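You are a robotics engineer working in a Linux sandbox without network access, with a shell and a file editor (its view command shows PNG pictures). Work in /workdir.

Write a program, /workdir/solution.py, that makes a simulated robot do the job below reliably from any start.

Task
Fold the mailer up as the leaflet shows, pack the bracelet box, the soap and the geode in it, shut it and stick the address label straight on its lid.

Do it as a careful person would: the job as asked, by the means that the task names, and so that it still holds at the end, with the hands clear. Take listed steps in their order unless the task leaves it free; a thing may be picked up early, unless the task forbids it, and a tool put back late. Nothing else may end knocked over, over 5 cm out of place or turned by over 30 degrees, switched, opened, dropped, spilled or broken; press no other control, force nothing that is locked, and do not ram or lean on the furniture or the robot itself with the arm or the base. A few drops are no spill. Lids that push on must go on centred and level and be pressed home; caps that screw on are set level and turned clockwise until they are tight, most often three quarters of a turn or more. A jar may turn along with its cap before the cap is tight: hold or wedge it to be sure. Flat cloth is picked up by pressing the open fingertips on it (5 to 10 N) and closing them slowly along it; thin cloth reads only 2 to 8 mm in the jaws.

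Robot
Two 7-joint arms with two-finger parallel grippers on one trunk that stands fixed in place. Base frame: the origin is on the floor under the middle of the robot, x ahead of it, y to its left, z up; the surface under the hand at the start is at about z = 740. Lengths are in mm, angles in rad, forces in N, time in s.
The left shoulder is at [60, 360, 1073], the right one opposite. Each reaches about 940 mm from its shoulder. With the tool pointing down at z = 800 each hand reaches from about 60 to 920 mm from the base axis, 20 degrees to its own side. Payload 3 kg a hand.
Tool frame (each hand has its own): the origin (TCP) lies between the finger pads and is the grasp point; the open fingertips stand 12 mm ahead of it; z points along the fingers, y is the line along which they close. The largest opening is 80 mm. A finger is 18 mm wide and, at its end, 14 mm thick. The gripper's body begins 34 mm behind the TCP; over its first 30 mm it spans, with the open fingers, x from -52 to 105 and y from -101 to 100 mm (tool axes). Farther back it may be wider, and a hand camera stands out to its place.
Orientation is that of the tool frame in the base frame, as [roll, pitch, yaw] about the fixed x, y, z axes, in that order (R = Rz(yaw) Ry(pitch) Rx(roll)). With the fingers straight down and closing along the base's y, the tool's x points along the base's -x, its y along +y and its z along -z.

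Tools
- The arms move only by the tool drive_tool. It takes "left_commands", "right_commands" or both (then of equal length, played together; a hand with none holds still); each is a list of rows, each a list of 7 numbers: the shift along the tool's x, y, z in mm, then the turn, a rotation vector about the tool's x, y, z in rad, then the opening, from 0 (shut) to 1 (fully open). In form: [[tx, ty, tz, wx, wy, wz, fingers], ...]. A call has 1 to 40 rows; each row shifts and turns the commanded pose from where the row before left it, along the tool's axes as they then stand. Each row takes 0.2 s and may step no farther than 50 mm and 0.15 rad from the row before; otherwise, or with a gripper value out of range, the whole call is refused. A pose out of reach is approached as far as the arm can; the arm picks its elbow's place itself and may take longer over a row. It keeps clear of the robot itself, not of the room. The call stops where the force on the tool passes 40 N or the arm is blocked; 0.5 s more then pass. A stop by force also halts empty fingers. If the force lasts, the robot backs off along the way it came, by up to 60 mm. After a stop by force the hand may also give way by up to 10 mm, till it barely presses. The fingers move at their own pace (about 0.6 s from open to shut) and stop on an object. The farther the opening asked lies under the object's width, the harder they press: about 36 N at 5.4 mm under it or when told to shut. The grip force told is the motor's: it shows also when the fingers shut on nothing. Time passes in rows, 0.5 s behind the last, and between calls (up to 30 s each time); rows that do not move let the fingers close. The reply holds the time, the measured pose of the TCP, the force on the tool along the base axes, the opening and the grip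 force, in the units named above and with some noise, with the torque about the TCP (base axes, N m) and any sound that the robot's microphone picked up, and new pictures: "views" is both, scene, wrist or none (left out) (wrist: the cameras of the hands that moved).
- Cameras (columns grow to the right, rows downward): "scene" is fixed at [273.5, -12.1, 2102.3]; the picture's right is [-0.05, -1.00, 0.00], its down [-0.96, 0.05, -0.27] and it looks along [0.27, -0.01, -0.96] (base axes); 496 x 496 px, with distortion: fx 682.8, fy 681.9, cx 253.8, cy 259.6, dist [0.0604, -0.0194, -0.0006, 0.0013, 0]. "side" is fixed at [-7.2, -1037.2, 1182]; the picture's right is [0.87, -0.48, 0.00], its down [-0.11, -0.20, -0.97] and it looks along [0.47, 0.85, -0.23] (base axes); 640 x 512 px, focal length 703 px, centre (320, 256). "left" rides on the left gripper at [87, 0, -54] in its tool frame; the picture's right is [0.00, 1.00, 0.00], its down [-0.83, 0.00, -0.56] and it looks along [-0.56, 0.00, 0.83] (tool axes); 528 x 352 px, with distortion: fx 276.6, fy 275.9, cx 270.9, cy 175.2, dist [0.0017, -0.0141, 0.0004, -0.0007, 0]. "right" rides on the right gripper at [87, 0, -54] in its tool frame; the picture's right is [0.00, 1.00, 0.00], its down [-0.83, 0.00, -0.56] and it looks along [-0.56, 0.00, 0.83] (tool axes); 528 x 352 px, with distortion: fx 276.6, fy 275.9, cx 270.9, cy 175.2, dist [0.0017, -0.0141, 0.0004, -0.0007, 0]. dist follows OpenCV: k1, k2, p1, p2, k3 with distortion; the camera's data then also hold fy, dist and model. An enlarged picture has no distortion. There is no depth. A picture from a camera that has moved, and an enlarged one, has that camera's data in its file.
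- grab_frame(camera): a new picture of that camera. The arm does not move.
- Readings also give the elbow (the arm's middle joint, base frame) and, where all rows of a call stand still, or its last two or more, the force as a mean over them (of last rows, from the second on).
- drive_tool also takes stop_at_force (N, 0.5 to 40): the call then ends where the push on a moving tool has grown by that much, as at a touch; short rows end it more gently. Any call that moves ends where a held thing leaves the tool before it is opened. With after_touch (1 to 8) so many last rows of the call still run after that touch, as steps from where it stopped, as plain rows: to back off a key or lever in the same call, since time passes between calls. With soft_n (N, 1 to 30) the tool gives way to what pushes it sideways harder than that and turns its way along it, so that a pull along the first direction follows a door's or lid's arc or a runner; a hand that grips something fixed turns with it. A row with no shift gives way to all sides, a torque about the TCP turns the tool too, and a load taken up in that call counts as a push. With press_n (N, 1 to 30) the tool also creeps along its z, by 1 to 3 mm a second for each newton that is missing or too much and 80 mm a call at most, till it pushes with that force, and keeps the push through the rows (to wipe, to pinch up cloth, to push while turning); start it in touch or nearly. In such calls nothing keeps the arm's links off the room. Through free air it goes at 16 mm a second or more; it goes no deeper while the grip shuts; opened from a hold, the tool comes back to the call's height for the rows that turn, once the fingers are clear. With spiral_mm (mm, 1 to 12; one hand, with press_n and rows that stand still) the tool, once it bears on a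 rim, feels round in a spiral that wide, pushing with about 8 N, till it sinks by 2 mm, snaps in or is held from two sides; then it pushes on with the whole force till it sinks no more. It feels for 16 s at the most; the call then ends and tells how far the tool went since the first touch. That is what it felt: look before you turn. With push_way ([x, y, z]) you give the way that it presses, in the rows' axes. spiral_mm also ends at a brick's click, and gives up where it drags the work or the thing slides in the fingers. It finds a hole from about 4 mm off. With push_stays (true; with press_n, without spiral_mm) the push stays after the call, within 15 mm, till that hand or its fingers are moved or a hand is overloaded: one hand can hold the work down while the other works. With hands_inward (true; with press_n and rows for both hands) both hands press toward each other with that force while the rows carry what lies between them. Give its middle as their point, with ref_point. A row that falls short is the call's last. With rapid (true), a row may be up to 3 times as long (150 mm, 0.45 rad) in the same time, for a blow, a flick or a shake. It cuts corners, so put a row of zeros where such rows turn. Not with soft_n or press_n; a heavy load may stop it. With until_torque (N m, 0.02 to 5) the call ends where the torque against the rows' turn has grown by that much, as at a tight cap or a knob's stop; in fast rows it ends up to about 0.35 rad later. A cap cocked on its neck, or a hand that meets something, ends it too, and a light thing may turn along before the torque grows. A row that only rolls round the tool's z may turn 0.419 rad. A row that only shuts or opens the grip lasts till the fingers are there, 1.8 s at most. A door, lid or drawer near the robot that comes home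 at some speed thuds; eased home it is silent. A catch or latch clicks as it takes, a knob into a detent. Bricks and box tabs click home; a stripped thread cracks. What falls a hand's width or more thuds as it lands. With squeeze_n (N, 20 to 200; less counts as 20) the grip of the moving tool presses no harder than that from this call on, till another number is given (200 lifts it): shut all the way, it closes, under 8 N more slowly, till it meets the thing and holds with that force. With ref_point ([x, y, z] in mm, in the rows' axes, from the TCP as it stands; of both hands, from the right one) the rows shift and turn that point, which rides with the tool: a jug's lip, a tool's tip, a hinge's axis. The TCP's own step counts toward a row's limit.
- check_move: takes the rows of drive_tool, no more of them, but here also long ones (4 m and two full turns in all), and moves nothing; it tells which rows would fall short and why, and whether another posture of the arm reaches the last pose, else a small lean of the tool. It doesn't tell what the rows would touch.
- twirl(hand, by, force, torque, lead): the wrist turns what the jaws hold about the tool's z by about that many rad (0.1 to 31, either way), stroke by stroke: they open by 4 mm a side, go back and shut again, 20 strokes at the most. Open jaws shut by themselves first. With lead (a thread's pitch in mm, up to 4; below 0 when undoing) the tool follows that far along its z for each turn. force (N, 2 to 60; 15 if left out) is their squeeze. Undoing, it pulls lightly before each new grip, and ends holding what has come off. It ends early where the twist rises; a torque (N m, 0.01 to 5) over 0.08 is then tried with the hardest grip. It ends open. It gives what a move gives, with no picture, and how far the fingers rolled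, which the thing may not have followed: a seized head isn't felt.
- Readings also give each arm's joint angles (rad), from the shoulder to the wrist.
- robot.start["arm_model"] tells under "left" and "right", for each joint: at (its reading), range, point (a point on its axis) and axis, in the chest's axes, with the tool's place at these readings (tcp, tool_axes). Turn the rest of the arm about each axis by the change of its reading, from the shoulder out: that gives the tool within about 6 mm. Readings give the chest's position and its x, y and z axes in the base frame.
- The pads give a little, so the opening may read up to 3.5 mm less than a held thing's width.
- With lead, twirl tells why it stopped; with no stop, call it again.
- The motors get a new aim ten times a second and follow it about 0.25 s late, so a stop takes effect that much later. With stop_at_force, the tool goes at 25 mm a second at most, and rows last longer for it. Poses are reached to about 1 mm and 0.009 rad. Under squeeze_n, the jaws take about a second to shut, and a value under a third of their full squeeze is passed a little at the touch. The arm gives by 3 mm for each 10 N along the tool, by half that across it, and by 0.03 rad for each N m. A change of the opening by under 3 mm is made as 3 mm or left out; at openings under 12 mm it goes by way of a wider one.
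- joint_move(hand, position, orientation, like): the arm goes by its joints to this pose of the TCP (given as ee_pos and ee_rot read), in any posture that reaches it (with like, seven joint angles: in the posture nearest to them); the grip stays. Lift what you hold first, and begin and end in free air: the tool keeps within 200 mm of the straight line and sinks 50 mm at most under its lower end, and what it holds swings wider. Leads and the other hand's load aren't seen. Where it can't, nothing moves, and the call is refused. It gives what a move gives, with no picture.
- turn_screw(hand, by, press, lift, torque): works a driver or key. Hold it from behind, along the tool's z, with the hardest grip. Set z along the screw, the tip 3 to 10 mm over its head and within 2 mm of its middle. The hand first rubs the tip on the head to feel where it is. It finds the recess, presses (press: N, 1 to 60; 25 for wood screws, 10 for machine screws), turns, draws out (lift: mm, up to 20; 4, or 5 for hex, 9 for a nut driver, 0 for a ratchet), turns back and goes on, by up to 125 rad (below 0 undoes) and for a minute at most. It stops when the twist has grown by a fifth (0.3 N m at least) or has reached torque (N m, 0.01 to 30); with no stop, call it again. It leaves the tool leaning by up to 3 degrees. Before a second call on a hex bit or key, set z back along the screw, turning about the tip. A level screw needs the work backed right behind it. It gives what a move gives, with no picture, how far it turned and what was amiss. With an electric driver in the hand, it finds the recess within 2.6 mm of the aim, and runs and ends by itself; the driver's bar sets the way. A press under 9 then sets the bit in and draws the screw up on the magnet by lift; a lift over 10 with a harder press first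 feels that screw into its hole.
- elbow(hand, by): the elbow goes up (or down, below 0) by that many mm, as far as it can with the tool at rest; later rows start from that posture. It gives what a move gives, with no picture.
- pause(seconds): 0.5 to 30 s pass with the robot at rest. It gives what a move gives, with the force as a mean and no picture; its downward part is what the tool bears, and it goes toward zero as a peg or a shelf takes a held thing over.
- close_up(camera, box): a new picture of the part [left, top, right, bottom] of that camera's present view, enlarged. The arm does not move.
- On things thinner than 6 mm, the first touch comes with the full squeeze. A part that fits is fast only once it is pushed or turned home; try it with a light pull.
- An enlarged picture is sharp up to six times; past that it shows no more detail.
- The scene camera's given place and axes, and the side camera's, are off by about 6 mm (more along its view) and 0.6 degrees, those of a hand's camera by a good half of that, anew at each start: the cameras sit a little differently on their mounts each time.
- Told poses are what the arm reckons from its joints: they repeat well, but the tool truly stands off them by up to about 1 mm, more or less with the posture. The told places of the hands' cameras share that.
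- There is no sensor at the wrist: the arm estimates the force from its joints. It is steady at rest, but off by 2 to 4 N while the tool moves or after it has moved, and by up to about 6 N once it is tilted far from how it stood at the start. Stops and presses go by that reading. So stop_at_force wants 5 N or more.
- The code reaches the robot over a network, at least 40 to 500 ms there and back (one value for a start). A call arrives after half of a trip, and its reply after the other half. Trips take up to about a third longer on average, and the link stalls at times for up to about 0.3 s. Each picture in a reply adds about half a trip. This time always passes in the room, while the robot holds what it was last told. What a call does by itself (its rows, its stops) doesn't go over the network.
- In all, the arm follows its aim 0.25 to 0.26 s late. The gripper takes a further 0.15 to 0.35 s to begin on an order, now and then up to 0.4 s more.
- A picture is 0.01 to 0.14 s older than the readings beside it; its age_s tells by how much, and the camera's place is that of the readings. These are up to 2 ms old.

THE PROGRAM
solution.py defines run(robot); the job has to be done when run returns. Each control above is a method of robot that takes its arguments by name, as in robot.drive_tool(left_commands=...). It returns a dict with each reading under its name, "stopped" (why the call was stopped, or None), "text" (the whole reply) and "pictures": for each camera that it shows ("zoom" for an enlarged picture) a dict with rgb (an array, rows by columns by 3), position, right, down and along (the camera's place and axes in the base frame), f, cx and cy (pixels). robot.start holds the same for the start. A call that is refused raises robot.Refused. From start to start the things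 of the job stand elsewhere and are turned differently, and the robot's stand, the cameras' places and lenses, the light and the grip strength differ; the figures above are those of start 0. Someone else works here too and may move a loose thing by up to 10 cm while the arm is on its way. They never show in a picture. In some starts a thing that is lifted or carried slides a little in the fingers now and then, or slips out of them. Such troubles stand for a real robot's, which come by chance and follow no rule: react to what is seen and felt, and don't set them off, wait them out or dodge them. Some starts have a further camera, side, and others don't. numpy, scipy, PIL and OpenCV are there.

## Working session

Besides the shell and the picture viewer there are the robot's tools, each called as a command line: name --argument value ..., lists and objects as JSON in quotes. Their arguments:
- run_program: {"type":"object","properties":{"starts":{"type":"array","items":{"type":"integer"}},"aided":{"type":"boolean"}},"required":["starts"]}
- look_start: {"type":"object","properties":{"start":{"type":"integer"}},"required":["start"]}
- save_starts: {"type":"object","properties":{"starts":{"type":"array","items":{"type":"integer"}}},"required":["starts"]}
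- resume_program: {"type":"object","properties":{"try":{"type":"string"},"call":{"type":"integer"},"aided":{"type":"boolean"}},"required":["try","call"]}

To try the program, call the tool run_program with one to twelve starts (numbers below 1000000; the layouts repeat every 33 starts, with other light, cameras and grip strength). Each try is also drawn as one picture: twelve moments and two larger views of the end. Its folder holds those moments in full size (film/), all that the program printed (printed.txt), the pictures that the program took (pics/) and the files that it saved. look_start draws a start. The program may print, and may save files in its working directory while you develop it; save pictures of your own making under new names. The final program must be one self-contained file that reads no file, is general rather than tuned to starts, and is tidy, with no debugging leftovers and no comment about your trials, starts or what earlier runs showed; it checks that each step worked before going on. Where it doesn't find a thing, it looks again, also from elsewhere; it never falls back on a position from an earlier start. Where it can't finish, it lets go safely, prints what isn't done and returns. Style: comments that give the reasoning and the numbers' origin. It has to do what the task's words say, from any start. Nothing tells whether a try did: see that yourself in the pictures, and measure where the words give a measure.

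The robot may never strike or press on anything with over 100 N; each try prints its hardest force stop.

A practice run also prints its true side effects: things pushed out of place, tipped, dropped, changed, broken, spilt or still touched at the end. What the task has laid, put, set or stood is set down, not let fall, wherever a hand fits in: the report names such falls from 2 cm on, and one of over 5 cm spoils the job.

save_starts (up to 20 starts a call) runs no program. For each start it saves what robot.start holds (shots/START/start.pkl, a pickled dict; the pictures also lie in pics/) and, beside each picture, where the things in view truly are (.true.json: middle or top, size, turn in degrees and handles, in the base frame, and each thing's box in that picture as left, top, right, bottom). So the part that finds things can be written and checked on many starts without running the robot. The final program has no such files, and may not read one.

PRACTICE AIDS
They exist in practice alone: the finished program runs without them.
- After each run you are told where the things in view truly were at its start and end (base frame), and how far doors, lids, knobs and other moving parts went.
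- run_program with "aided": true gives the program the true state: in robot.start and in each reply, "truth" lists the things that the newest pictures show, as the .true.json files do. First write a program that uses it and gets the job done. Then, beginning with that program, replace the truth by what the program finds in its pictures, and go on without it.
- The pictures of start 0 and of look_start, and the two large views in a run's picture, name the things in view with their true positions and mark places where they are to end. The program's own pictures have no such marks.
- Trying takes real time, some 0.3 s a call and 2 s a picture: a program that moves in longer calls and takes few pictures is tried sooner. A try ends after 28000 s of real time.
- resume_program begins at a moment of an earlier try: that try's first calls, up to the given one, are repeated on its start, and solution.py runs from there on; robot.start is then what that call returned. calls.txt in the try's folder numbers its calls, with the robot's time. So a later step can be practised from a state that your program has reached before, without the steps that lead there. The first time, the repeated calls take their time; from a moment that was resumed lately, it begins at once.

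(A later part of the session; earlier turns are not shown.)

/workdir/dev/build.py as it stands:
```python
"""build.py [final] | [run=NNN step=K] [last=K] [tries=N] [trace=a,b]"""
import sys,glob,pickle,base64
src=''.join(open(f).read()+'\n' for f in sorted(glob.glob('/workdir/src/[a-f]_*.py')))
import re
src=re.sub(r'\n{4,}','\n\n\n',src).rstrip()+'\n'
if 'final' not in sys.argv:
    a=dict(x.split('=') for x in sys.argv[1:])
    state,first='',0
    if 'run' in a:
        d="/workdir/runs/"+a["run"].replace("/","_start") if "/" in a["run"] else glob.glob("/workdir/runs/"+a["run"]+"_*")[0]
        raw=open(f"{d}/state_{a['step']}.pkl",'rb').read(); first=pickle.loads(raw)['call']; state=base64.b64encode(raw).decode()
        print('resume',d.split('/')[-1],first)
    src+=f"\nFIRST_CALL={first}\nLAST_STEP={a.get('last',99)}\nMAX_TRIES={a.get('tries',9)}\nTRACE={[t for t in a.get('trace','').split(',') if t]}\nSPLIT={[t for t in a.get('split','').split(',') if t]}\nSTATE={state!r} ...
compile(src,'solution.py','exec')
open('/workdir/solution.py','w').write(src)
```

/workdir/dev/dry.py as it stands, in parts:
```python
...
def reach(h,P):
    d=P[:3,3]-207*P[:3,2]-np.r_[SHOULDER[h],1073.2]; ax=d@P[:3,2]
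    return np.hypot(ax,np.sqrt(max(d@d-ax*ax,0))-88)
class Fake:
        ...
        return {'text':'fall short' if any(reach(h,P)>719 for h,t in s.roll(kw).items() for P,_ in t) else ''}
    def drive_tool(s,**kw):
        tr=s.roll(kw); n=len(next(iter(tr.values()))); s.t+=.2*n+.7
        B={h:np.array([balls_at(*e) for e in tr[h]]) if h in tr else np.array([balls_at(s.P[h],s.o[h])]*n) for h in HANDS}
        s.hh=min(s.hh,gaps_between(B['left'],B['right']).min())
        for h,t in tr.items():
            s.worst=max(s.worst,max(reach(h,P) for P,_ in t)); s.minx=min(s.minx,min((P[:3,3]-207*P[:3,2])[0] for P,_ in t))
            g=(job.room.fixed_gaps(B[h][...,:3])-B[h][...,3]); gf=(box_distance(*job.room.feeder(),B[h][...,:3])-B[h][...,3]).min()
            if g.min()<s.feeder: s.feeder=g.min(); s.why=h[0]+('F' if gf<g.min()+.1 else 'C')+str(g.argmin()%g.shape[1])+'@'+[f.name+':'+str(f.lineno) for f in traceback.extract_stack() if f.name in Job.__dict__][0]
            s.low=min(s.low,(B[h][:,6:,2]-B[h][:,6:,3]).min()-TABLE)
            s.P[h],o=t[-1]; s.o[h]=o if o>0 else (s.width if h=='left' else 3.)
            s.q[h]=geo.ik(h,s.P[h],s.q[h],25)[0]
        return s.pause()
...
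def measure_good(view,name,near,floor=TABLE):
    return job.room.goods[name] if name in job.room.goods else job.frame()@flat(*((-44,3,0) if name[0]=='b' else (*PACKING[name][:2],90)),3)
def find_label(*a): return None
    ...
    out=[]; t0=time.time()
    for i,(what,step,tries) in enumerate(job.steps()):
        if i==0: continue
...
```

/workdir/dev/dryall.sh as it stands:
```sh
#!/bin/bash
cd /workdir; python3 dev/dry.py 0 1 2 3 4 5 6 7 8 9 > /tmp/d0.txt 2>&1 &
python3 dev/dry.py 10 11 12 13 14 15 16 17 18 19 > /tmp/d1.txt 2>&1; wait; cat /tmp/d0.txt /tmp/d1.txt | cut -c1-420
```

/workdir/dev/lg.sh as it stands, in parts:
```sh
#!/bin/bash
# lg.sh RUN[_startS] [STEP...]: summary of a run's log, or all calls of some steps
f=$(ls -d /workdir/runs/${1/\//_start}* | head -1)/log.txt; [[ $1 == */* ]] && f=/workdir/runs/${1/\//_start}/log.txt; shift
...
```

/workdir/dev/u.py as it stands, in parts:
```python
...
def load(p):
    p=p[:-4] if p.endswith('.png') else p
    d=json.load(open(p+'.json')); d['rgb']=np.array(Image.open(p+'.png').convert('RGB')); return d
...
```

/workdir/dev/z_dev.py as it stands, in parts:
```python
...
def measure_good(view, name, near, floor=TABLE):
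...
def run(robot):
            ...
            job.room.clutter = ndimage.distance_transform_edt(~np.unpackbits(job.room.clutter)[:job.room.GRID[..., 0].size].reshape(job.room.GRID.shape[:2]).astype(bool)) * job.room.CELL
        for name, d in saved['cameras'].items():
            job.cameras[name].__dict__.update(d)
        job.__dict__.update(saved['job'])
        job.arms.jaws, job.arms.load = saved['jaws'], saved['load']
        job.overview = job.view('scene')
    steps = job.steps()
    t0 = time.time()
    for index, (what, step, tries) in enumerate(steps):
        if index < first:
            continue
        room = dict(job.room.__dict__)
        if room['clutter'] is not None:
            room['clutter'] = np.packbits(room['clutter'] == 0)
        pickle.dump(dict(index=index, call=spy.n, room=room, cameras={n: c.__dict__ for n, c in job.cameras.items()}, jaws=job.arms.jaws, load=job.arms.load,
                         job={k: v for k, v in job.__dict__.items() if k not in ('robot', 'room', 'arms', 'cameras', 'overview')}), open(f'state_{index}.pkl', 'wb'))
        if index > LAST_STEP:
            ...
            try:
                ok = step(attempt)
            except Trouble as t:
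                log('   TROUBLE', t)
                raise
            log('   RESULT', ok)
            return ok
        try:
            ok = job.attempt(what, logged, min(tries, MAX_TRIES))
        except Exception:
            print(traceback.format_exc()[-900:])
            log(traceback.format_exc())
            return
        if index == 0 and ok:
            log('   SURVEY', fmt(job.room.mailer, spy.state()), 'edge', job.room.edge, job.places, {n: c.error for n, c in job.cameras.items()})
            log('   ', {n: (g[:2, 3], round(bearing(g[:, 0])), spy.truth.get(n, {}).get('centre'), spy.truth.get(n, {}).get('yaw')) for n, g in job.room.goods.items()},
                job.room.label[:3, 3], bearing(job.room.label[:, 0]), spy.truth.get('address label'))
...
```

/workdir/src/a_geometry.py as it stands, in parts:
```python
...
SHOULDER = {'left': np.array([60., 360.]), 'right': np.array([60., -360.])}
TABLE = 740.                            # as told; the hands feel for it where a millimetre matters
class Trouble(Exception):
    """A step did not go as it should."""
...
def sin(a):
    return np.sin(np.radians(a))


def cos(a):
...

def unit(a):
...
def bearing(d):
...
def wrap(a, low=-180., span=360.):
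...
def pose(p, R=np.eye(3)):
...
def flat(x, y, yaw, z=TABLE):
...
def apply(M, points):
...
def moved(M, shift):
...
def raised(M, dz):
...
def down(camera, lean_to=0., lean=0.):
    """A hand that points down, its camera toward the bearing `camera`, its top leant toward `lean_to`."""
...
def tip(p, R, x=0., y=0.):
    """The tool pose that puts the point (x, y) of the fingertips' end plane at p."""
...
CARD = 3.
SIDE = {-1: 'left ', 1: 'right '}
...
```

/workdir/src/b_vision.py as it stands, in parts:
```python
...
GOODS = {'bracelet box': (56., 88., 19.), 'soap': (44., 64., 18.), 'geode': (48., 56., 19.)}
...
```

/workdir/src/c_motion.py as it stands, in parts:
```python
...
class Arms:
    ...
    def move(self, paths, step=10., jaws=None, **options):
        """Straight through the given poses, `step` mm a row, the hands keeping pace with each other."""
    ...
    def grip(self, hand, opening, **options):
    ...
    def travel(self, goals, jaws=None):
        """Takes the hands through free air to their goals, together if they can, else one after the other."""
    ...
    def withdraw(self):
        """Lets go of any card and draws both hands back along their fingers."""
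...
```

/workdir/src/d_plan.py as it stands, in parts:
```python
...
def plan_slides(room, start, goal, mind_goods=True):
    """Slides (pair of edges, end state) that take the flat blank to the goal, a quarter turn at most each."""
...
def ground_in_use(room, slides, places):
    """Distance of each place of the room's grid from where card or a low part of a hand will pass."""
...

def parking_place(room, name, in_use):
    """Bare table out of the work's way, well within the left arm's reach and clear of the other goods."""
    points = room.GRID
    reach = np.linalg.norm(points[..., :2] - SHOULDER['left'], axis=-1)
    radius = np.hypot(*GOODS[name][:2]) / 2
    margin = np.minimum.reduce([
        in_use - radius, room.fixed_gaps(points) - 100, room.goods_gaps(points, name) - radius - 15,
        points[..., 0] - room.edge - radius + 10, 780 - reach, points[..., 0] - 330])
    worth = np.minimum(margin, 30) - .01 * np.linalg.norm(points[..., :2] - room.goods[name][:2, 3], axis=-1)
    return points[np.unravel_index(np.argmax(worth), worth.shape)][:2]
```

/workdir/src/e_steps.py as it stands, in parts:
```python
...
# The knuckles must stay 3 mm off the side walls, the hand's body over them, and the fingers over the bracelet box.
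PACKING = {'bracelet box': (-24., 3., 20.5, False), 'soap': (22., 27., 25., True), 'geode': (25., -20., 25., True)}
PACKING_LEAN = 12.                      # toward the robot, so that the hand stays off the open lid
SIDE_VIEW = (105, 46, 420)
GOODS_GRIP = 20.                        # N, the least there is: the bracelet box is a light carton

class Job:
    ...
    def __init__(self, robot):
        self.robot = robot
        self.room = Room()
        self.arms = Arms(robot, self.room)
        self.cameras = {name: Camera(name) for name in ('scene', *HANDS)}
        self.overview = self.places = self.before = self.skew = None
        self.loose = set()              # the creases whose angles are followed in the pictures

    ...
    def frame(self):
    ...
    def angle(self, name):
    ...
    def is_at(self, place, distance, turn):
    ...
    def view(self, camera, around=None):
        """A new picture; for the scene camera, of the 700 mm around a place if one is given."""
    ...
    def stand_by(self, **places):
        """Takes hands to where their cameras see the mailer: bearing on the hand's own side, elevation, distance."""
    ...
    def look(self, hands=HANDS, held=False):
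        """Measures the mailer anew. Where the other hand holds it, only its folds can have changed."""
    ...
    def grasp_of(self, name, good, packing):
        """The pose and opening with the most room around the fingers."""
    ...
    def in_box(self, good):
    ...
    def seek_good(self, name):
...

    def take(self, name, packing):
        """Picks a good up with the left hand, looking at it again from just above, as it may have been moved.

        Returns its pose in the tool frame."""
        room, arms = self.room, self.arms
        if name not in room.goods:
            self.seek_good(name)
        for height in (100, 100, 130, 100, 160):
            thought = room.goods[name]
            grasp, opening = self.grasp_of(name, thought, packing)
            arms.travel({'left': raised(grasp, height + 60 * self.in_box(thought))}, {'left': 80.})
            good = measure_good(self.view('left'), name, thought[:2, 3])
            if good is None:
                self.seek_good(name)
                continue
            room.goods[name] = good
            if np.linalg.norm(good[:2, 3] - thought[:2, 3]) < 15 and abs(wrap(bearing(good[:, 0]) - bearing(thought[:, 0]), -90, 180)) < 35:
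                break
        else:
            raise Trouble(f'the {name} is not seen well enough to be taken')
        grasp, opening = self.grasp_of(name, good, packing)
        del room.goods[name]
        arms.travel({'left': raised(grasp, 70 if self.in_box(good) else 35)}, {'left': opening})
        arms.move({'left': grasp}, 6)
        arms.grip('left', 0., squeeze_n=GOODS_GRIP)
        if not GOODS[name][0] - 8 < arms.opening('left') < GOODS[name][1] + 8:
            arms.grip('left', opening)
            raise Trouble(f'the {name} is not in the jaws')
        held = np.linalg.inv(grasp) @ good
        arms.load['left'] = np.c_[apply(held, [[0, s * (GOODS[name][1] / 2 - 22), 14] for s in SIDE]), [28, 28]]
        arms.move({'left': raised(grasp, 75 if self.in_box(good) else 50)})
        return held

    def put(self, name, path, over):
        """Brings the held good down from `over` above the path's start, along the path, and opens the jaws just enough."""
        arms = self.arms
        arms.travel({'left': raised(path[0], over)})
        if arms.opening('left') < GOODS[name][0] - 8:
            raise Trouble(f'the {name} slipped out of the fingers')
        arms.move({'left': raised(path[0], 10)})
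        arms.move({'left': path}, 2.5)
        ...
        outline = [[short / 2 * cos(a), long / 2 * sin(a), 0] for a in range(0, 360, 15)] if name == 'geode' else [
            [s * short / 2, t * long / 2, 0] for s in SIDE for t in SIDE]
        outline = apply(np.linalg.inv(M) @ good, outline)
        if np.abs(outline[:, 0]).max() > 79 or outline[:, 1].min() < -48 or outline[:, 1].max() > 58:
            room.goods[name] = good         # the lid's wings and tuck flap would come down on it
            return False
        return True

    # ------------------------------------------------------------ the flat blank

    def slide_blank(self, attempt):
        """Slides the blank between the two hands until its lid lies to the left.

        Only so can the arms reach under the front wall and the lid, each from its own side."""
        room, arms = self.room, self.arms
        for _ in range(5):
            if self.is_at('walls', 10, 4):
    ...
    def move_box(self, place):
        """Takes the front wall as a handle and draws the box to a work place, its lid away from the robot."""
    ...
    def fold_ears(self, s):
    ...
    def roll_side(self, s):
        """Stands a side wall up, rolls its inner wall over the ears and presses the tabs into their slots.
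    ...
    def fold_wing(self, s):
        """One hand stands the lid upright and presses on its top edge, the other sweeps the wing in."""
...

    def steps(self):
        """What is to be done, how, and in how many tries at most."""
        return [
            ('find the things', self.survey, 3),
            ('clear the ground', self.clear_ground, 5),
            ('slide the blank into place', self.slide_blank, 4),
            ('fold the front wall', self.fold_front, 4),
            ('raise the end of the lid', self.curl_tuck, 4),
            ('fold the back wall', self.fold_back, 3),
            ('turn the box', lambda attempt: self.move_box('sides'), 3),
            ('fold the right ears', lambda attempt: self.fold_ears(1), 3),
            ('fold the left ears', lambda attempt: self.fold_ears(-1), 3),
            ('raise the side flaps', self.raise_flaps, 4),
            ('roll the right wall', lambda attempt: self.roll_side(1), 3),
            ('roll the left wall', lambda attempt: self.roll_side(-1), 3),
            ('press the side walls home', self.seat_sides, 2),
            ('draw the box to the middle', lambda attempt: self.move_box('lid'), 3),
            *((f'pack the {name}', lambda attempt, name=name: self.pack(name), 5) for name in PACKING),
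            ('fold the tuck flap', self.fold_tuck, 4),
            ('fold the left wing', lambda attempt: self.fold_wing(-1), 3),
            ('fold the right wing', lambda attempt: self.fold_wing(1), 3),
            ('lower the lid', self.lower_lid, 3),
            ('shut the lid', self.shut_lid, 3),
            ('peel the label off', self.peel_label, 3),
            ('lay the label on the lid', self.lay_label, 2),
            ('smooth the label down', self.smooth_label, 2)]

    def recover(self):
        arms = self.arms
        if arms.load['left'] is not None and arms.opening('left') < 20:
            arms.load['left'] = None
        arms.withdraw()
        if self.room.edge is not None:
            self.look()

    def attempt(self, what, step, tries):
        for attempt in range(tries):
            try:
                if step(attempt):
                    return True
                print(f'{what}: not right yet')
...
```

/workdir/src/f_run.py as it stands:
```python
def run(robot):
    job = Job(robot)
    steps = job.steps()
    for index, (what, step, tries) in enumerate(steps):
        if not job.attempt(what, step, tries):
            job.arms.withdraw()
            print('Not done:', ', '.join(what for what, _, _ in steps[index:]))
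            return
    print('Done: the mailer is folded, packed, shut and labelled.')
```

```bash
cd /workdir && python3 - <<'EOF'
s=open('src/e_steps.py').read()
a=s.index("    def take(self, name, packing):"); b=s.index("    # ------------------------------------------------------------ the flat blank")
s=s[:a]+'''    def take(self, name, packing):
        """Picks a good up with the left hand, looking at it again from just above, as it may have been moved."""
        room, arms = self.room, self.arms
        if name not in room.goods:
            self.seek_good(name)
        for height in (100, 100, 130, 100, 160):
            thought = room.goods[name]
            grasp, opening = self.grasp_of(name, thought, packing)
            arms.travel({'left': raised(grasp, height + 60 * self.in_box(thought))}, {'left': 80.})
            good = measure_good(self.view('left'), name, thought[:2, 3])
            if good is None:
                self.seek_good(name)
                continue
            room.goods[name] = good
            if np.linalg.norm(good[:2, 3] - thought[:2, 3]) < 15 and abs(wrap(bearing(good[:, 0]) - bearing(thought[:, 0]), -90, 180)) < 35:
                break
        else:
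            raise Trouble(f'the {name} is not seen well enough to be taken')
        grasp, opening = self.grasp_of(name, good, packing)
        del room.goods[name]
        arms.travel({'left': raised(grasp, 70 if self.in_box(good) else 35)}, {'left': opening})
        arms.move({'left': grasp}, 5, stop_at_force=TOUCH)
        arms.grip('left', 0., squeeze_n=GOODS_GRIP)
        if not GOODS[name][0] - 8 < arms.opening('left') < GOODS[name][1] + 8:
            arms.grip('left', opening)
            raise Trouble(f'the {name} is not in the jaws')
        self.carried = name, np.linalg.inv(grasp) @ good
        arms.load['left'] = np.c_[apply(self.carried[1], [[0, s * (GOODS[name][1] / 2 - 22), 14] for s in SIDE]), [28, 28]]
        arms.move({'left': raised(grasp, 75 if self.in_box(good) else 50)})

    def slid_by(self):
        """How far the carried good has slid in the fingers, as a level shift."""
        name, held = self.carried
        if self.arms.opening('left') < GOODS[name][0] - 8:
            raise Trouble(f'the {name} slipped out of the fingers')
        thought = self.arms.pose('left') @ held
        good = measure_good(self.view('left'), name, thought[:2, 3], thought[2, 3])
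        along = unit(bearing(self.arms.pose('left')[:, 0]))     # the jaws leave it free only this way
        return np.zeros(3) if good is None else np.r_[along * (along @ (good - thought)[:2, 3]), 0]

    def put(self, path):
        """Brings the carried good down along the path, or till it touches, and opens the jaws just enough."""
        arms, above = self.arms, self.arms.aim['left'][2, 3]
        try:
            arms.move({'left': path}, 5, stop_at_force=TOUCH)
        except Knock:
            if arms.pose('left')[2, 3] > path[-1][2, 3] + 10:
                raise
        arms.load['left'] = self.carried = None
        arms.grip('left', arms.opening('left') + 8)
        arms.move({'left': raised(arms.aim['left'], above - arms.aim['left'][2, 3])})

    def park(self):
        """Sets the carried good down out of the way, turned so that the hand can take it again with its camera toward the robot."""
        (name, held), arms = self.carried, self.arms
        spot = parking_place(self.room, name, arms.pose('left')[:2, 3], self.in_use)
        yaws = (0, 180) if PACKING[name][3] else (90, -90)
        place = min((flat(*spot, yaw) for yaw in yaws), key=lambda frame: (frame @ np.linalg.inv(held))[:2, 0] @ unit(-45))
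        arms.travel({'left': raised(place @ np.linalg.inv(held), 40)})
        self.room.goods[name] = moved(place, self.slid_by())
        self.put([raised(place @ np.linalg.inv(held), 1)])

    def clear_ground(self, attempt):
        """Moves the goods that lie on the blank, in the way of the folding or at the end of the arm's reach."""
        room = self.room
        self.in_use = ground_in_use(room, plan_slides(room, room.mailer, self.places['walls'], False), self.places)
        for name in sorted(GOODS, key=lambda name: -room.goods[name][1, 3] if name in room.goods else -1e4):
            if name not in room.goods:
                self.seek_good(name)
            place = room.goods[name][:2, 3]
            cell = tuple(np.rint((place - room.GRID[0, 0, :2]) / room.CELL).astype(int))
            if self.in_use[cell] < np.hypot(*GOODS[name][:2]) / 2 + 12 or np.linalg.norm(place - SHOULDER['left']) > 765:
                self.take(name, False)
                self.park()
        self.look()
        return True

    def lies_well(self, name, good):
        """Whether a good is in the box and clear of where the lid's wings and tuck flap come down."""
        short, long, _ = GOODS[name]
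        outline = [[short / 2 * cos(a), long / 2 * sin(a), 0] for a in range(0, 360, 15)] if name == 'geode' else [
            [s * short / 2, t * long / 2, 0] for s in SIDE for t in SIDE]
        u, v, _ = apply(np.linalg.inv(self.frame()) @ good, outline).T
        return np.abs(u).max() < 81 and v.min() > -50 and v.max() < 60

    def pack(self, name):
        """The bracelet box goes on the left, the soap behind on the right and the geode in front of it."""
        room, arms = self.room, self.arms
        u, v, z, lengthwise = PACKING[name]
        self.stand_by(right=SIDE_VIEW)
        if name not in room.goods:
            self.seek_good(name)
        if self.lies_well(name, room.goods[name]):
            del room.goods[name]
            return True
        self.take(name, True)
        self.look(['right'])
        M = self.frame()
        # Each comes down 4 mm nearer the front than it is to lie, clear of the wall or good behind it.
        path = [M @ tip([u, v - back, z], down(-90, -90, PACKING_LEAN)) for back in (4 * lengthwise, 0)]
        arms.travel({'left': raised(path[0], 70)})
        slid = self.slid_by()
        if np.linalg.norm(slid) > 12:
            raise Trouble(f'the {name} has slid too far in the fingers')
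        arms.move({'left': raised(moved(path[0], -slid), 70)})
        self.put([moved(P, -slid) for P in path])
        if name == 'bracelet box':
            # With a finger on its left it could not be set near the wall, so it is pushed there.
            beside, there = (M @ tip([middle + GOODS[name][0] / 2 + 14, v, 17.5], down(-90)) for middle in (u + 7, -45))
            arms.travel({'left': raised(beside, 60)}, {'left': 0.})
            arms.move({'left': beside}, 5, stop_at_force=TOUCH)
            arms.move({'left': there}, 4)
            arms.move({'left': [moved(there, 5 * M[:3, 0]), raised(there, 60)]})
        arms.travel({'left': M @ tip([u, v + 25, 200], down(-90))}, {'left': 80.})
        good = measure_good(self.view('left'), name, apply(M, [u, v, 0])[:2], TABLE + CARD)
        if good is None:
            raise Trouble(f'the {name} is not seen in the box')
        if not self.lies_well(name, good):
            room.goods[name] = good
        return name not in room.goods

'''+s[b:]
s=s.replace("'soap': (22., 27., 25., True), 'geode': (25., -20., 25., True)}","'soap': (22., 28., 25., True), 'geode': (25., -18., 25., True)}")
s=s.replace("GOODS_GRIP = 20. ","TOUCH = 8.                              # N, twice the error of the force reading in motion\nGOODS_GRIP = 20. ")
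s=s.replace("self.overview = self.places = self.before = self.skew = None","self.overview = self.places = self.in_use = self.before = self.skew = None\n        self.carried = None             # the good in the left hand, and its pose in the tool frame")
a=s.index("    def steps(self):")
s=s[:a]+'''    def steps(self):
        """What is to be done, at which work place, how, and in how many tries at most."""
        return [
            ('find the things', None, self.survey, 3),
            ('clear the ground', None, self.clear_ground, 6),
            ('slide the blank into place', None, self.slide_blank, 6),
            ('fold the front wall', 'walls', self.fold_front, 5),
            ('raise the end of the lid', 'walls', self.curl_tuck, 5),
            ('fold the back wall', 'walls', self.fold_back, 4),
            ('turn the box', None, lambda attempt: self.move_box('sides'), 3),
            ('fold the right ears', 'sides', lambda attempt: self.fold_ears(1), 4),
            ('fold the left ears', 'sides', lambda attempt: self.fold_ears(-1), 4),
            ('raise the side flaps', 'sides', self.raise_flaps, 5),
            ('roll the right wall', 'sides', lambda attempt: self.roll_side(1), 3),
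            ('roll the left wall', 'sides', lambda attempt: self.roll_side(-1), 3),
            ('press the side walls home', None, self.seat_sides, 3),
            ('draw the box to the middle', None, lambda attempt: self.move_box('lid'), 3),
            *((f'pack the {name}', 'lid', lambda attempt, name=name: self.pack(name), 5) for name in PACKING),
            ('fold the tuck flap', 'lid', self.fold_tuck, 4),
            ('fold the left wing', 'lid', lambda attempt: self.fold_wing(-1), 3),
            ('fold the right wing', 'lid', lambda attempt: self.fold_wing(1), 3),
            ('lower the lid', None, self.lower_lid, 3),
            ('shut the lid', None, self.shut_lid, 4),
            ('peel the label off', None, self.peel_label, 4),
            ('lay the label on the lid', None, self.lay_label, 2),
            ('smooth the label down', None, self.smooth_label, 2)]

    def recover(self):
        """Gets the hands clear, puts down what is carried and finds the mailer again."""
        arms = self.arms
        if self.carried and arms.opening('left') < GOODS[self.carried[0]][0] - 8:
            self.room.goods.pop(self.carried[0], None)
            arms.load['left'] = self.carried = None
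        arms.withdraw()
        if self.carried:
            self.park()
        if self.places:
            self.look()

    def attempt(self, what, place, step, tries):
        for attempt in range(tries):
            try:
                if place and not self.is_at(place, 35, 12):
                    self.slide_blank(attempt) if self.angle('front') < 45 else self.move_box(place)
                if step(attempt):
                    return True
                print(f'{what}: not right yet')
            except Trouble as trouble:
                print(f'{what}: {trouble}')
                try:
                    self.recover()
                except Trouble as further:
                    print(f'{what}: {further}')
        return False
'''
open('src/e_steps.py','w').write(s)
s=open('src/d_plan.py').read()
s=s.replace("def parking_place(room, name, in_use):","def parking_place(room, name, near, in_use):").replace("points[..., :2] - room.goods[name][:2, 3], axis=-1)","points[..., :2] - near, axis=-1)")
open('src/d_plan.py','w').write(s)
s=open('src/f_run.py').read()
s=s.replace("for index, (what, step, tries) in enumerate(steps):","for index, step in enumerate(steps):").replace("job.attempt(what, step, tries)","job.attempt(*step)").replace("what for what, _, _ in steps","what for what, *_ in steps")
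open('src/f_run.py','w').write(s)
s=open('dev/z_dev.py').read()
s=s.replace("(what, step, tries) in","(what, place, step, tries) in").replace("job.attempt(what, logged,","job.attempt(what, place, logged,")
open('dev/z_dev.py','w').write(s)
s=open('dev/dry.py').read()
s=s.replace("(what,step,tries) in","(what,place,step,tries) in").replace("    return job.room.goods[name] if name in job.room.goods else","    return None if job.carried else job.room.goods[name] if name in job.room.goods else")
s=s.replace("def drive_tool(s,**kw):","def drive_tool(s,**kw):")
open('dev/dry.py','w').write(s)
EOF
python3 dev/dry.py 3 14 | cut -c1-300; python3 dev/build.py tries=3
```

```text
3 edge 400.0 lab [ 691 -420] 37 [525, -70] [525, 30] [525, 30] sk 20 t=912 cpu=8
14 edge 435.0 lab [ 412 -292] 13 [580, 30] [580, 160] [600, 50] sk 0 t=955 cpu=9 10:fixed lC21@roll_side:517=-22
```

run_program --starts '[14,3,18,11]' --aided true

```text
start 14: the program ran to its end; ended at 679 s after 370 calls; force stops 0; side effects: none; picture: runs/070_start14/film.png
truly, at the start (base frame, mm): mailer middle [532.0, 33.0, 741.0], turned -125.0 degrees; bracelet box middle [426.0, 318.0, 749.0], turned -32.0 degrees; mailer inside top [535.0, 31.0, 743.0], turned -125.0 degrees; soap middle [699.0, 266.0, 749.0], turned 179.0 degrees; geode middle [547.0, 364.0, 749.0], turned -111.0 degrees; address label middle [412.0, -292.0, 815.0], turned -77.0 degrees; mailer right back ear middle [533.0, -106.0, 741.0], turned to 0.0 degrees (shut 90.0, open 0.0); mailer right outer wall middle [461.0, -67.0, 741.0], turned to -0.0 degrees (shut 90.0, open 0.0); mailer right wall top middle [442.0, -93.0, 741.0], turned to 0.0 degrees (shut 90.0, open 0.0); mailer right inner wall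 middle [424.0, -119.0, 741.0], turned to 0.0 degrees (shut 90.0, open 0.0); mailer back wall middle [600.0, -15.0, 741.0], turned to -0.0 degrees (shut 90.0, open 0.0); mailer right lid wing middle [607.0, -146.0, 741.0], turned to 0.0 degrees (shut 90.0, open 0.0); mailer right front ear middle [400.0, -12.0, 741.0], turned to -0.0 degrees (shut 90.0, open 0.0); label feeder middle [470.0, -278.0, 777.0], turned -77.0 degrees; mailer lid middle [666.0, -62.0, 741.0], turned to -0.0 degrees (shut 90.0, open 0.0); mailer left front ear middle [531.0, 173.0, 741.0], turned to -0.0 degrees (shut 90.0, open 0.0)
truly, at the end (base frame, mm): mailer middle [439.0, 248.0, 783.0], turned -101.0 degrees; bracelet box middle [585.0, 590.0, 749.0], turned -90.0 degrees; mailer inside top [443.0, 247.0, 781.0], turned -101.0 degrees; soap middle [760.0, 403.0, 749.0], turned 179.0 degrees; geode middle [640.0, 464.0, 749.0], turned 173.0 degrees; address label middle [412.0, -292.0, 815.0], turned -77.0 degrees; mailer left front ear middle [444.0, 362.0, 846.0], turned to 5.3 degrees (shut 90.0, open 0.0); mailer right front ear middle [400.0, 140.0, 845.0], turned to 8.2 degrees (shut 90.0, open 0.0); mailer front wall middle [420.0, 251.0, 848.0], turned to 74.3 degrees (shut 90.0, open 0.0); mailer left inner wall middle [478.0, 430.0, 785.0], turned to -0.2 degrees (shut 90.0, open 0.0); mailer right inner wall middle [424.0, 71.0, 800.0], turned to 1.1 degrees (shut 90.0, open 0.0); mailer left wall top middle [469.0, 399.0, 784.0], turned to 4.5 degrees (shut 90.0, open 0.0); mailer left outer wall middle [463.0, 368.0, 783.0], turned to 0.2 degrees (shut 90.0, open 0.0); mailer right back ear middle [476.0, 145.0, 771.0], turned to 80.4 degrees (shut 90.0, open 0.0);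 mailer left back ear middle [512.0, 328.0, 771.0], turned to 82.2 degrees (shut 90.0, open 0.0); mailer right wall top middle [411.0, 96.0, 785.0], turned to 43.7 degrees (shut 90.0, open 0.0)
truly, parts that move: mailer right back ear turns from 90 (shut) to 0 (open) degrees: 0 at the start, -3.1 to 138.8 on the way, 80.4 at the end; mailer right outer wall turns from 90 (shut) to 0 (open) degrees: -0 at the start, -1.1 to 4.6 on the way, 0.7 at the end; mailer right wall top turns from 90 (shut) to 0 (open) degrees: 0 at the start, -0.3 to 44.1 on the way, 43.7 at the end; mailer right inner wall turns from 90 (shut) to 0 (open) degrees: 0 at the start, 0 to 12.7 on the way, 1.1 at the end; mailer back wall turns from 90 (shut) to 0 (open) degrees: -0 at the start, -0 to 136.1 on the way, 64.6 at the end; mailer right lid wing turns from 90 (shut) to 0 (open) degrees: 0 at the start, 0 to 0 on the way, 0 at the end; mailer right front ear turns from 90 (shut) to 0 (open) degrees: -0 at the start, -6.7 to 10.5 on the way, 8.2 at the end; mailer lid turns from 90 (shut) to 0 (open) degrees: -0 at the start, -44.8 to 10.3 on the way, -22.1 at the end
turn the box: not right yet
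turn the box: the front wall is not in the jaws
raise the side flaps: not right yet
raise the side flaps: a hand did not reach its place
raise the side flaps: no clear way for the right hand
FAILED at 9 raise the side flaps
370 calls, 678 s, real 638 s

start 3: the program ran to its end; ended at 689 s after 387 calls; force stops 1, the hardest at 46 N; side effects: none; picture: runs/070_start3/film.png
truly, at the start (base frame, mm): mailer middle [609.0, -110.0, 742.0], turned 108.0 degrees; bracelet box middle [742.0, 90.0, 749.0], turned -124.0 degrees; mailer inside top [606.0, -111.0, 743.0], turned 108.0 degrees; soap middle [738.0, 262.0, 749.0], turned 123.0 degrees; geode middle [556.0, 249.0, 749.0], turned 148.0 degrees; address label middle [691.0, -420.0, 815.0], turned -53.0 degrees; mailer left lid wing middle [483.0, -258.0, 742.0], turned to -0.0 degrees (shut 90.0, open 0.0); mailer left back ear middle [566.0, -243.0, 742.0], turned to -0.0 degrees (shut 90.0, open 0.0); mailer lid middle [453.0, -160.0, 742.0], turned to -0.0 degrees (shut 90.0, open 0.0); mailer tuck flap middle [378.0, -183.0, 741.0], turned to 0.0 degrees (shut 90.0, open 0.0); mailer back wall middle [530.0, -135.0, 742.0], turned to -0.0 degrees (shut 90.0, open 0.0); mailer right inner wall middle [553.0, 68.0, 742.0], turned to -0.0 degrees (shut 90.0, open 0.0); mailer left outer wall middle [646.0, -227.0, 742.0], turned to -0.0 degrees (shut 90.0, open 0.0); mailer left wall top middle [656.0, -258.0, 742.0], turned to -0.0 degrees (shut 90.0, open 0.0); mailer left inner wall middle [666.0, -288.0, 742.0], turned to -0.0 degrees (shut 90.0, open 0.0); mailer right wall top middle [563.0, 37.0, 742.0], turned to -0.0 degrees (shut 90.0, open 0.0)
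truly, at the end (base frame, mm): mailer middle [521.0, 38.0, 741.0], turned -87.0 degrees; bracelet box middle [802.0, 381.0, 749.0], turned -90.0 degrees; mailer inside top [525.0, 38.0, 743.0], turned -87.0 degrees; soap middle [738.0, 262.0, 749.0], turned 123.0 degrees; geode middle [635.0, 317.0, 749.0], turned -11.0 degrees; address label middle [691.0, -420.0, 815.0], turned -53.0 degrees; mailer right inner wall middle [527.0, -83.0, 808.0], turned to 56.4 degrees (shut 90.0, open 0.0); mailer left lid wing middle [623.0, 146.0, 837.0], turned to -1.0 degrees (shut 90.0, open 0.0); mailer right lid wing middle [633.0, -60.0, 837.0], turned to 0.1 degrees (shut 90.0, open 0.0); mailer left inner wall middle [513.0, 212.0, 787.0], turned to 0.6 degrees (shut 90.0, open 0.0); mailer right wall top middle [528.0, -100.0, 783.0], turned to 33.1 degrees (shut 90.0, open 0.0); mailer left wall top middle [514.0, 185.0, 770.0], turned to 5.8 degrees (shut 90.0, open 0.0); mailer tuck flap middle [670.0, 45.0, 900.0], turned to 21.2 degrees (shut 90.0, open 0.0); mailer right front ear middle [491.0, -55.0, 773.0], turned to 86.4 degrees (shut 90.0, open 0.0); mailer right back ear middle [568.0, -59.0, 775.0], turned to 67.3 degrees (shut 90.0, open 0.0); mailer right outer wall middle [527.0, -77.0, 761.0], turned to 41.0 degrees (shut 90.0, open 0.0)
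truly, parts that move: mailer left lid wing turns from 90 (shut) to 0 (open) degrees: -0 at the start, -1 to 0.2 on the way, -1 at the end; mailer left back ear turns from 90 (shut) to 0 (open) degrees: -0 at the start, -3.7 to 141.3 on the way, 81.7 at the end; mailer lid turns from 90 (shut) to 0 (open) degrees: -0 at the start, -46.7 to 10.5 on the way, -22.6 at the end; mailer tuck flap turns from 90 (shut) to 0 (open) degrees: 0 at the start, 0 to 43.4 on the way, 21.2 at the end; mailer back wall turns from 90 (shut) to 0 (open) degrees: -0 at the start, -0 to 136.5 on the way, 72.8 at the end; mailer right inner wall turns from 90 (shut) to 0 (open) degrees: -0 at the start, -0 to 116.1 on the way, 56.4 at the end; mailer left outer wall turns from 90 (shut) to 0 (open) degrees: -0 at the start, -0 to 61.8 on the way, 26.6 at the end; mailer left wall top turns from 90 (shut) to 0 (open) degrees: -0 at the start, -0.3 to 17.7 on the way, 5.8 at the end
fold the front wall: not right yet
roll the right wall: the mailer is not seen as it should be
roll the right wall: the mailer is not seen as it should be
roll the right wall: stopped in row 6 (left hand): the force on the tool passed its limit at 46 N (the readings are from after the stop); the commanded pose is now the measured one
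roll the right wall: not right yet
FAILED at 10 roll the right wall
387 calls, 688 s, real 700 s

start 18: the program ran to its end; ended at 673 s after 374 calls; force stops 0; side effects: none; picture: runs/070_start18/film.png
truly, at the start (base frame, mm): mailer middle [635.0, 41.0, 742.0], turned -174.0 degrees; bracelet box middle [666.0, 255.0, 749.0], turned -143.0 degrees; mailer inside top [635.0, 37.0, 743.0], turned -174.0 degrees; soap middle [494.0, 209.0, 749.0], turned -116.0 degrees; geode middle [771.0, 269.0, 749.0], turned 66.0 degrees; address label middle [558.0, -315.0, 815.0], turned -90.0 degrees; label feeder middle [618.0, -315.0, 777.0], turned -90.0 degrees; mailer right lid wing middle [548.0, -133.0, 742.0], turned to -0.0 degrees (shut 90.0, open 0.0); mailer tuck flap middle [658.0, -200.0, 741.0], turned to 0.0 degrees (shut 90.0, open 0.0); mailer lid middle [651.0, -122.0, 742.0], turned to 0.0 degrees (shut 90.0, open 0.0); mailer right back ear middle [530.0, -51.0, 742.0], turned to -0.0 degrees (shut 90.0, open 0.0); mailer back wall middle [643.0, -42.0, 742.0], turned to -0.0 degrees (shut 90.0, open 0.0); mailer left lid wing middle [754.0, -113.0, 742.0], turned to -0.0 degrees (shut 90.0, open 0.0); mailer right outer wall middle [513.0, 29.0, 742.0], turned to -0.0 degrees (shut 90.0, open 0.0); mailer right wall top middle [481.0, 26.0, 742.0], turned to -0.0 degrees (shut 90.0, open 0.0); mailer left back ear middle [756.0, -29.0, 742.0], turned to -0.0 degrees (shut 90.0, open 0.0)
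truly, at the end (base frame, mm): mailer middle [535.0, 288.0, 741.0], turned -91.0 degrees; bracelet box middle [692.0, 416.0, 749.0], turned -90.0 degrees; mailer inside top [539.0, 288.0, 743.0], turned -91.0 degrees; soap middle [609.0, 522.0, 749.0], turned -179.0 degrees; geode middle [805.0, 330.0, 749.0], turned -11.0 degrees; address label middle [558.0, -315.0, 815.0], turned -90.0 degrees; mailer right inner wall middle [531.0, 132.0, 810.0], turned to 1.3 degrees (shut 90.0, open 0.0); mailer right lid wing middle [649.0, 182.0, 830.0], turned to 0.0 degrees (shut 90.0, open 0.0); mailer left inner wall middle [538.0, 461.0, 790.0], turned to 1.1 degrees (shut 90.0, open 0.0); mailer left lid wing middle [654.0, 389.0, 830.0], turned to 0.1 degrees (shut 90.0, open 0.0); mailer right wall top middle [532.0, 151.0, 785.0], turned to 8.3 degrees (shut 90.0, open 0.0); mailer left wall top middle [538.0, 435.0, 771.0], turned to 6.6 degrees (shut 90.0, open 0.0); mailer right back ear middle [577.0, 193.0, 776.0], turned to 79.9 degrees (shut 90.0, open 0.0); mailer tuck flap middle [703.0, 285.0, 887.0], turned to 16.2 degrees (shut 90.0, open 0.0); mailer right front ear middle [492.0, 200.0, 775.0], turned to 91.7 degrees (shut 90.0, open 0.0); mailer right outer wall middle [532.0, 174.0, 762.0], turned to 44.2 degrees (shut 90.0, open 0.0)
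truly, parts that move: mailer right lid wing turns from 90 (shut) to 0 (open) degrees: -0 at the start, -0 to -0 on the way, 0 at the end; mailer tuck flap turns from 90 (shut) to 0 (open) degrees: 0 at the start, 0 to 43.3 on the way, 16.2 at the end; mailer lid turns from 90 (shut) to 0 (open) degrees: 0 at the start, -47 to 10.1 on the way, -23.2 at the end; mailer right back ear turns from 90 (shut) to 0 (open) degrees: -0 at the start, -3.4 to 138.5 on the way, 79.9 at the end; mailer back wall turns from 90 (shut) to 0 (open) degrees: -0 at the start, -0 to 136.3 on the way, 65.7 at the end; mailer left lid wing turns from 90 (shut) to 0 (open) degrees: -0 at the start, -0 to 0.1 on the way, 0.1 at the end; mailer right outer wall turns from 90 (shut) to 0 (open) degrees: -0 at the start, -9.7 to 86.9 on the way, 44.2 at the end; mailer right wall top turns from 90 (shut) to 0 (open) degrees: -0 at the start, -0.3 to 21.5 on the way, 8.3 at the end
fold the left ears: not right yet
roll the right wall: a hand did not reach its place
roll the right wall: the mailer is not seen as it should be
roll the right wall: a hand did not reach its place
roll the right wall: no clear way for the right hand
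FAILED at 10 roll the right wall
374 calls, 672 s, real 660 s

start 11: the program ran to its end; ended at 242 s after 167 calls; force stops 2, the hardest at 44 N; side effects: none; picture: runs/070_start11/film.png
truly, at the start (base frame, mm): mailer middle [619.0, -86.0, 742.0], turned -68.0 degrees; bracelet box middle [567.0, 256.0, 749.0], turned 58.0 degrees; mailer inside top [623.0, -84.0, 743.0], turned -68.0 degrees; soap middle [716.0, 211.0, 749.0], turned -117.0 degrees; geode middle [792.0, 308.0, 749.0], turned 87.0 degrees; address label middle [495.0, -317.0, 815.0], turned -96.0 degrees; label feeder middle [555.0, -323.0, 777.0], turned -96.0 degrees; mailer right front ear middle [586.0, -222.0, 742.0], turned to -0.0 degrees (shut 90.0, open 0.0); mailer front wall middle [542.0, -117.0, 742.0], turned to -0.0 degrees (shut 90.0, open 0.0); mailer right outer wall middle [665.0, -199.0, 742.0], turned to -0.0 degrees (shut 90.0, open 0.0); mailer right wall top middle [677.0, -229.0, 742.0], turned to -0.0 degrees (shut 90.0, open 0.0); mailer right inner wall middle [689.0, -258.0, 742.0], turned to -0.0 degrees (shut 90.0, open 0.0); mailer left inner wall middle [549.0, 87.0, 742.0], turned to -0.0 degrees (shut 90.0, open 0.0); mailer left back ear middle [652.0, 50.0, 742.0], turned to -0.0 degrees (shut 90.0, open 0.0); mailer left lid wing middle [733.0, 72.0, 742.0], turned to -0.0 degrees (shut 90.0, open 0.0); mailer left front ear middle [501.0, -11.0, 742.0], turned to -0.0 degrees (shut 90.0, open 0.0)
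truly, at the end (base frame, mm): mailer middle [568.0, 53.0, 742.0], turned 1.0 degrees; bracelet box middle [692.0, 425.0, 749.0], turned 89.0 degrees; mailer inside top [568.0, 57.0, 743.0], turned 1.0 degrees; soap middle [790.0, 521.0, 749.0], turned -180.0 degrees; geode middle [805.0, 314.0, 749.0], turned -11.0 degrees; address label middle [495.0, -317.0, 815.0], turned -96.0 degrees; mailer front wall middle [569.0, -29.0, 746.0], turned to 8.5 degrees (shut 90.0, open 0.0); mailer left front ear middle [456.0, -30.0, 746.0], turned to 0.1 degrees (shut 90.0, open 0.0); mailer tuck flap middle [563.0, 295.0, 742.0], turned to -0.0 degrees (shut 90.0, open 0.0); mailer lid middle [565.0, 218.0, 742.0], turned to 0.0 degrees (shut 90.0, open 0.0); mailer left lid wing middle [461.0, 216.0, 742.0], turned to 0.0 degrees (shut 90.0, open 0.0); mailer left outer wall middle [445.0, 51.0, 742.0], turned to 0.0 degrees (shut 90.0, open 0.0); mailer left wall top middle [413.0, 50.0, 742.0], turned to -0.0 degrees (shut 90.0, open 0.0); mailer right front ear middle [683.0, -26.0, 746.0], turned to 0.1 degrees (shut 90.0, open 0.0); mailer left inner wall middle [381.0, 50.0, 742.0], turned to -0.0 degrees (shut 90.0, open 0.0); mailer right lid wing middle [668.0, 220.0, 742.0], turned to 0.0 degrees (shut 90.0, open 0.0)
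truly, parts that move: mailer right front ear turns from 90 (shut) to 0 (open) degrees: -0 at the start, -0 to 0.1 on the way, 0.1 at the end; mailer front wall turns from 90 (shut) to 0 (open) degrees: -0 at the start, -0 to 8.5 on the way, 8.5 at the end; mailer right outer wall turns from 90 (shut) to 0 (open) degrees: -0 at the start, -0 to 0.1 on the way, 0 at the end; mailer right wall top turns from 90 (shut) to 0 (open) degrees: -0 at the start, -0 to -0 on the way, 0 at the end; mailer right inner wall turns from 90 (shut) to 0 (open) degrees: -0 at the start, -0 to -0 on the way, -0 at the end; mailer left inner wall turns from 90 (shut) to 0 (open) degrees: -0 at the start, -0 to -0 on the way, -0 at the end; mailer left back ear turns from 90 (shut) to 0 (open) degrees: -0 at the start, -0 to 0.9 on the way, 0.9 at the end; mailer left lid wing turns from 90 (shut) to 0 (open) degrees: -0 at the start, -0 to -0 on the way, 0 at the end
fold the front wall: not right yet
fold the front wall: stopped in row 3 (left hand): the force on the tool passed its limit at 40 N (the readings are from after the stop); the commanded pose is now the measured one
fold the front wall: stopped in row 4 (left hand): the force on the tool passed its limit at 44 N (the readings are from after the stop); the commanded pose is now the measured one
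FAILED at 3 fold the front wall
167 calls, 242 s, real 195 s
```

```bash
cd /workdir
W=150 dev/lg.sh 070/11 | tail -n +7; W=150 dev/lg.sh 070/11 3 | head -32
```

```text
 LOOK x=565 y=49 yaw=0 [1.00]
==== 3 fold the front wall @105 147s
 LOOK x=565 y=49 yaw=0 F=6 [0.99]
 LOOK x=566 y=49 yaw=0 F=6 [1.00]
 RESULT False
140 203s fold_front:1457>lift_edge:1449 move 10 |r [592.3 -74.8 752.5] F[-1 0 1] o0.0 STOP stopped in row 3 (left hand): at 40 N (the readings
 TROUBLE stopped in row 3 (left hand): at 40 N (the readings are from after the stop); the commanded pose is now the measured one
 LOOK x=567 y=51 yaw=1 F=7 [1.00]
159 232s fold_front:1457>lift_edge:1449 move 10 |r [594.6 -71.9 755.4] F[-1 0 0] o0.0 STOP stopped in row 4 (left hand): at 44 N (the readings
 TROUBLE stopped in row 4 (left hand): at 44 N (the readings are from after the stop); the commanded pose is now the measured one
 LOOK x=568 y=53 yaw=1 F=8 [1.00]
==== 3 fold the front wall (from call 105, 147 s, real 118 s)
107 1455>1425 travel 13 |l [565 75.6 784 ] F[1 1 2] o79.9
108 1455>1426 land 3 |l [565 75.1 761.4] F[2 2 4] o79.9
109 1455>1426 land 11 |l [565 75.2 757.2] F[-6 5 29] o79.9
111 1457>1439 travel 18 |r [590 -84.9 780.6] F[-2 -1 -1] o0.0
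112 1457>1440 feel 4 |r [591 -84.2 756.7] F[-1 -1 -1] o0.0
113 1457>1440 feel 6 |r [591 -84.1 752.4] F[-4 -1 5] o0.0
114 1457>1441 move 1 |r [590 -84.1 752.5] F[-2 -1 0] o0.0
115 1457>1444 move 7 |r [591 -76.8 753.4] F[-1 -7 2] o0.0
116 1457>1449 move 10 |r [591 -58.2 793.3] F[-1 -4 0] o0.0
117 1457>1450 pause pause |l [566 75.4 757.1] F[-4 5 29] o79.9 |r [591 -58.4 793.1] F[-1 -4 0] o0.0
118 1457>1451 move 7 |r [591 -83.6 806.4] F[-1 -1 -1] o0.0
 LOOK x=565 y=49 yaw=0 F=6 [0.1s 0.99]
123 1469>1429 move 3 |l [565 76.1 757.7] F[3 2 3] o79.9
124 1469>1430 move 3 |l [565 75.6 784.3] F[-1 1 1] o79.9
 LOOK x=566 y=49 yaw=0 F=6 [0.2s 1.00]
 RESULT False
131 1455>1425 travel 13 |l [566 75.5 785.6] F[1 2 2] o79.9
132 1455>1426 land 4 |l [565 74.6 760.6] F[2 2 3] o79.9
133 1455>1426 land 11 |l [565 74.6 757.3] F[-8 5 29] o79.9
135 1457>1439 travel 18 |r [589 -83. 780.3] F[-1 0 -1] o0.0
136 1457>1440 feel 3 |r [592 -83.8 757.3] F[0 0 1] o0.0
137 1457>1440 feel 6 |r [591 -84.2 752.4] F[-4 -2 5] o0.0
138 1457>1441 move 1 |r [591 -84. 752.5] F[-1 -2 0] o0.0
139 1457>1444 move 7 |r [591 -76. 752.8] F[-2 -6 1] o0.0
140 1457>1449 move 10 |r [592 -74.8 752.5] F[-1 0 1] o0.0 STOP stopped in row 3 (left hand): the force on the tool passed its limit at 40 N (the readi
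 TROUBLE stopped in row 3 (left hand): the force on the tool passed its limit at 40 N (the readings are from after the stop); the commanded pose is no
141 1879 withdraw pause |l [566 75.3 757.6] F[0 2 3] o79.9 |r [592 -75.2 752.2] F[-1 0 1] o0.0
142 1879 withdraw 11 |l [566 90.7 808.7] F[0 0 2] o79.9
143 1879 withdraw 11 |r [592 -75.7 807.6] F[-2 0 0] o0.0
 LOOK x=567 y=51 yaw=1 F=7 [0.2s 1.00]
150 1455>1425 travel 13 |l [568 77.4 786.1] F[1 1 2] o79.9
```

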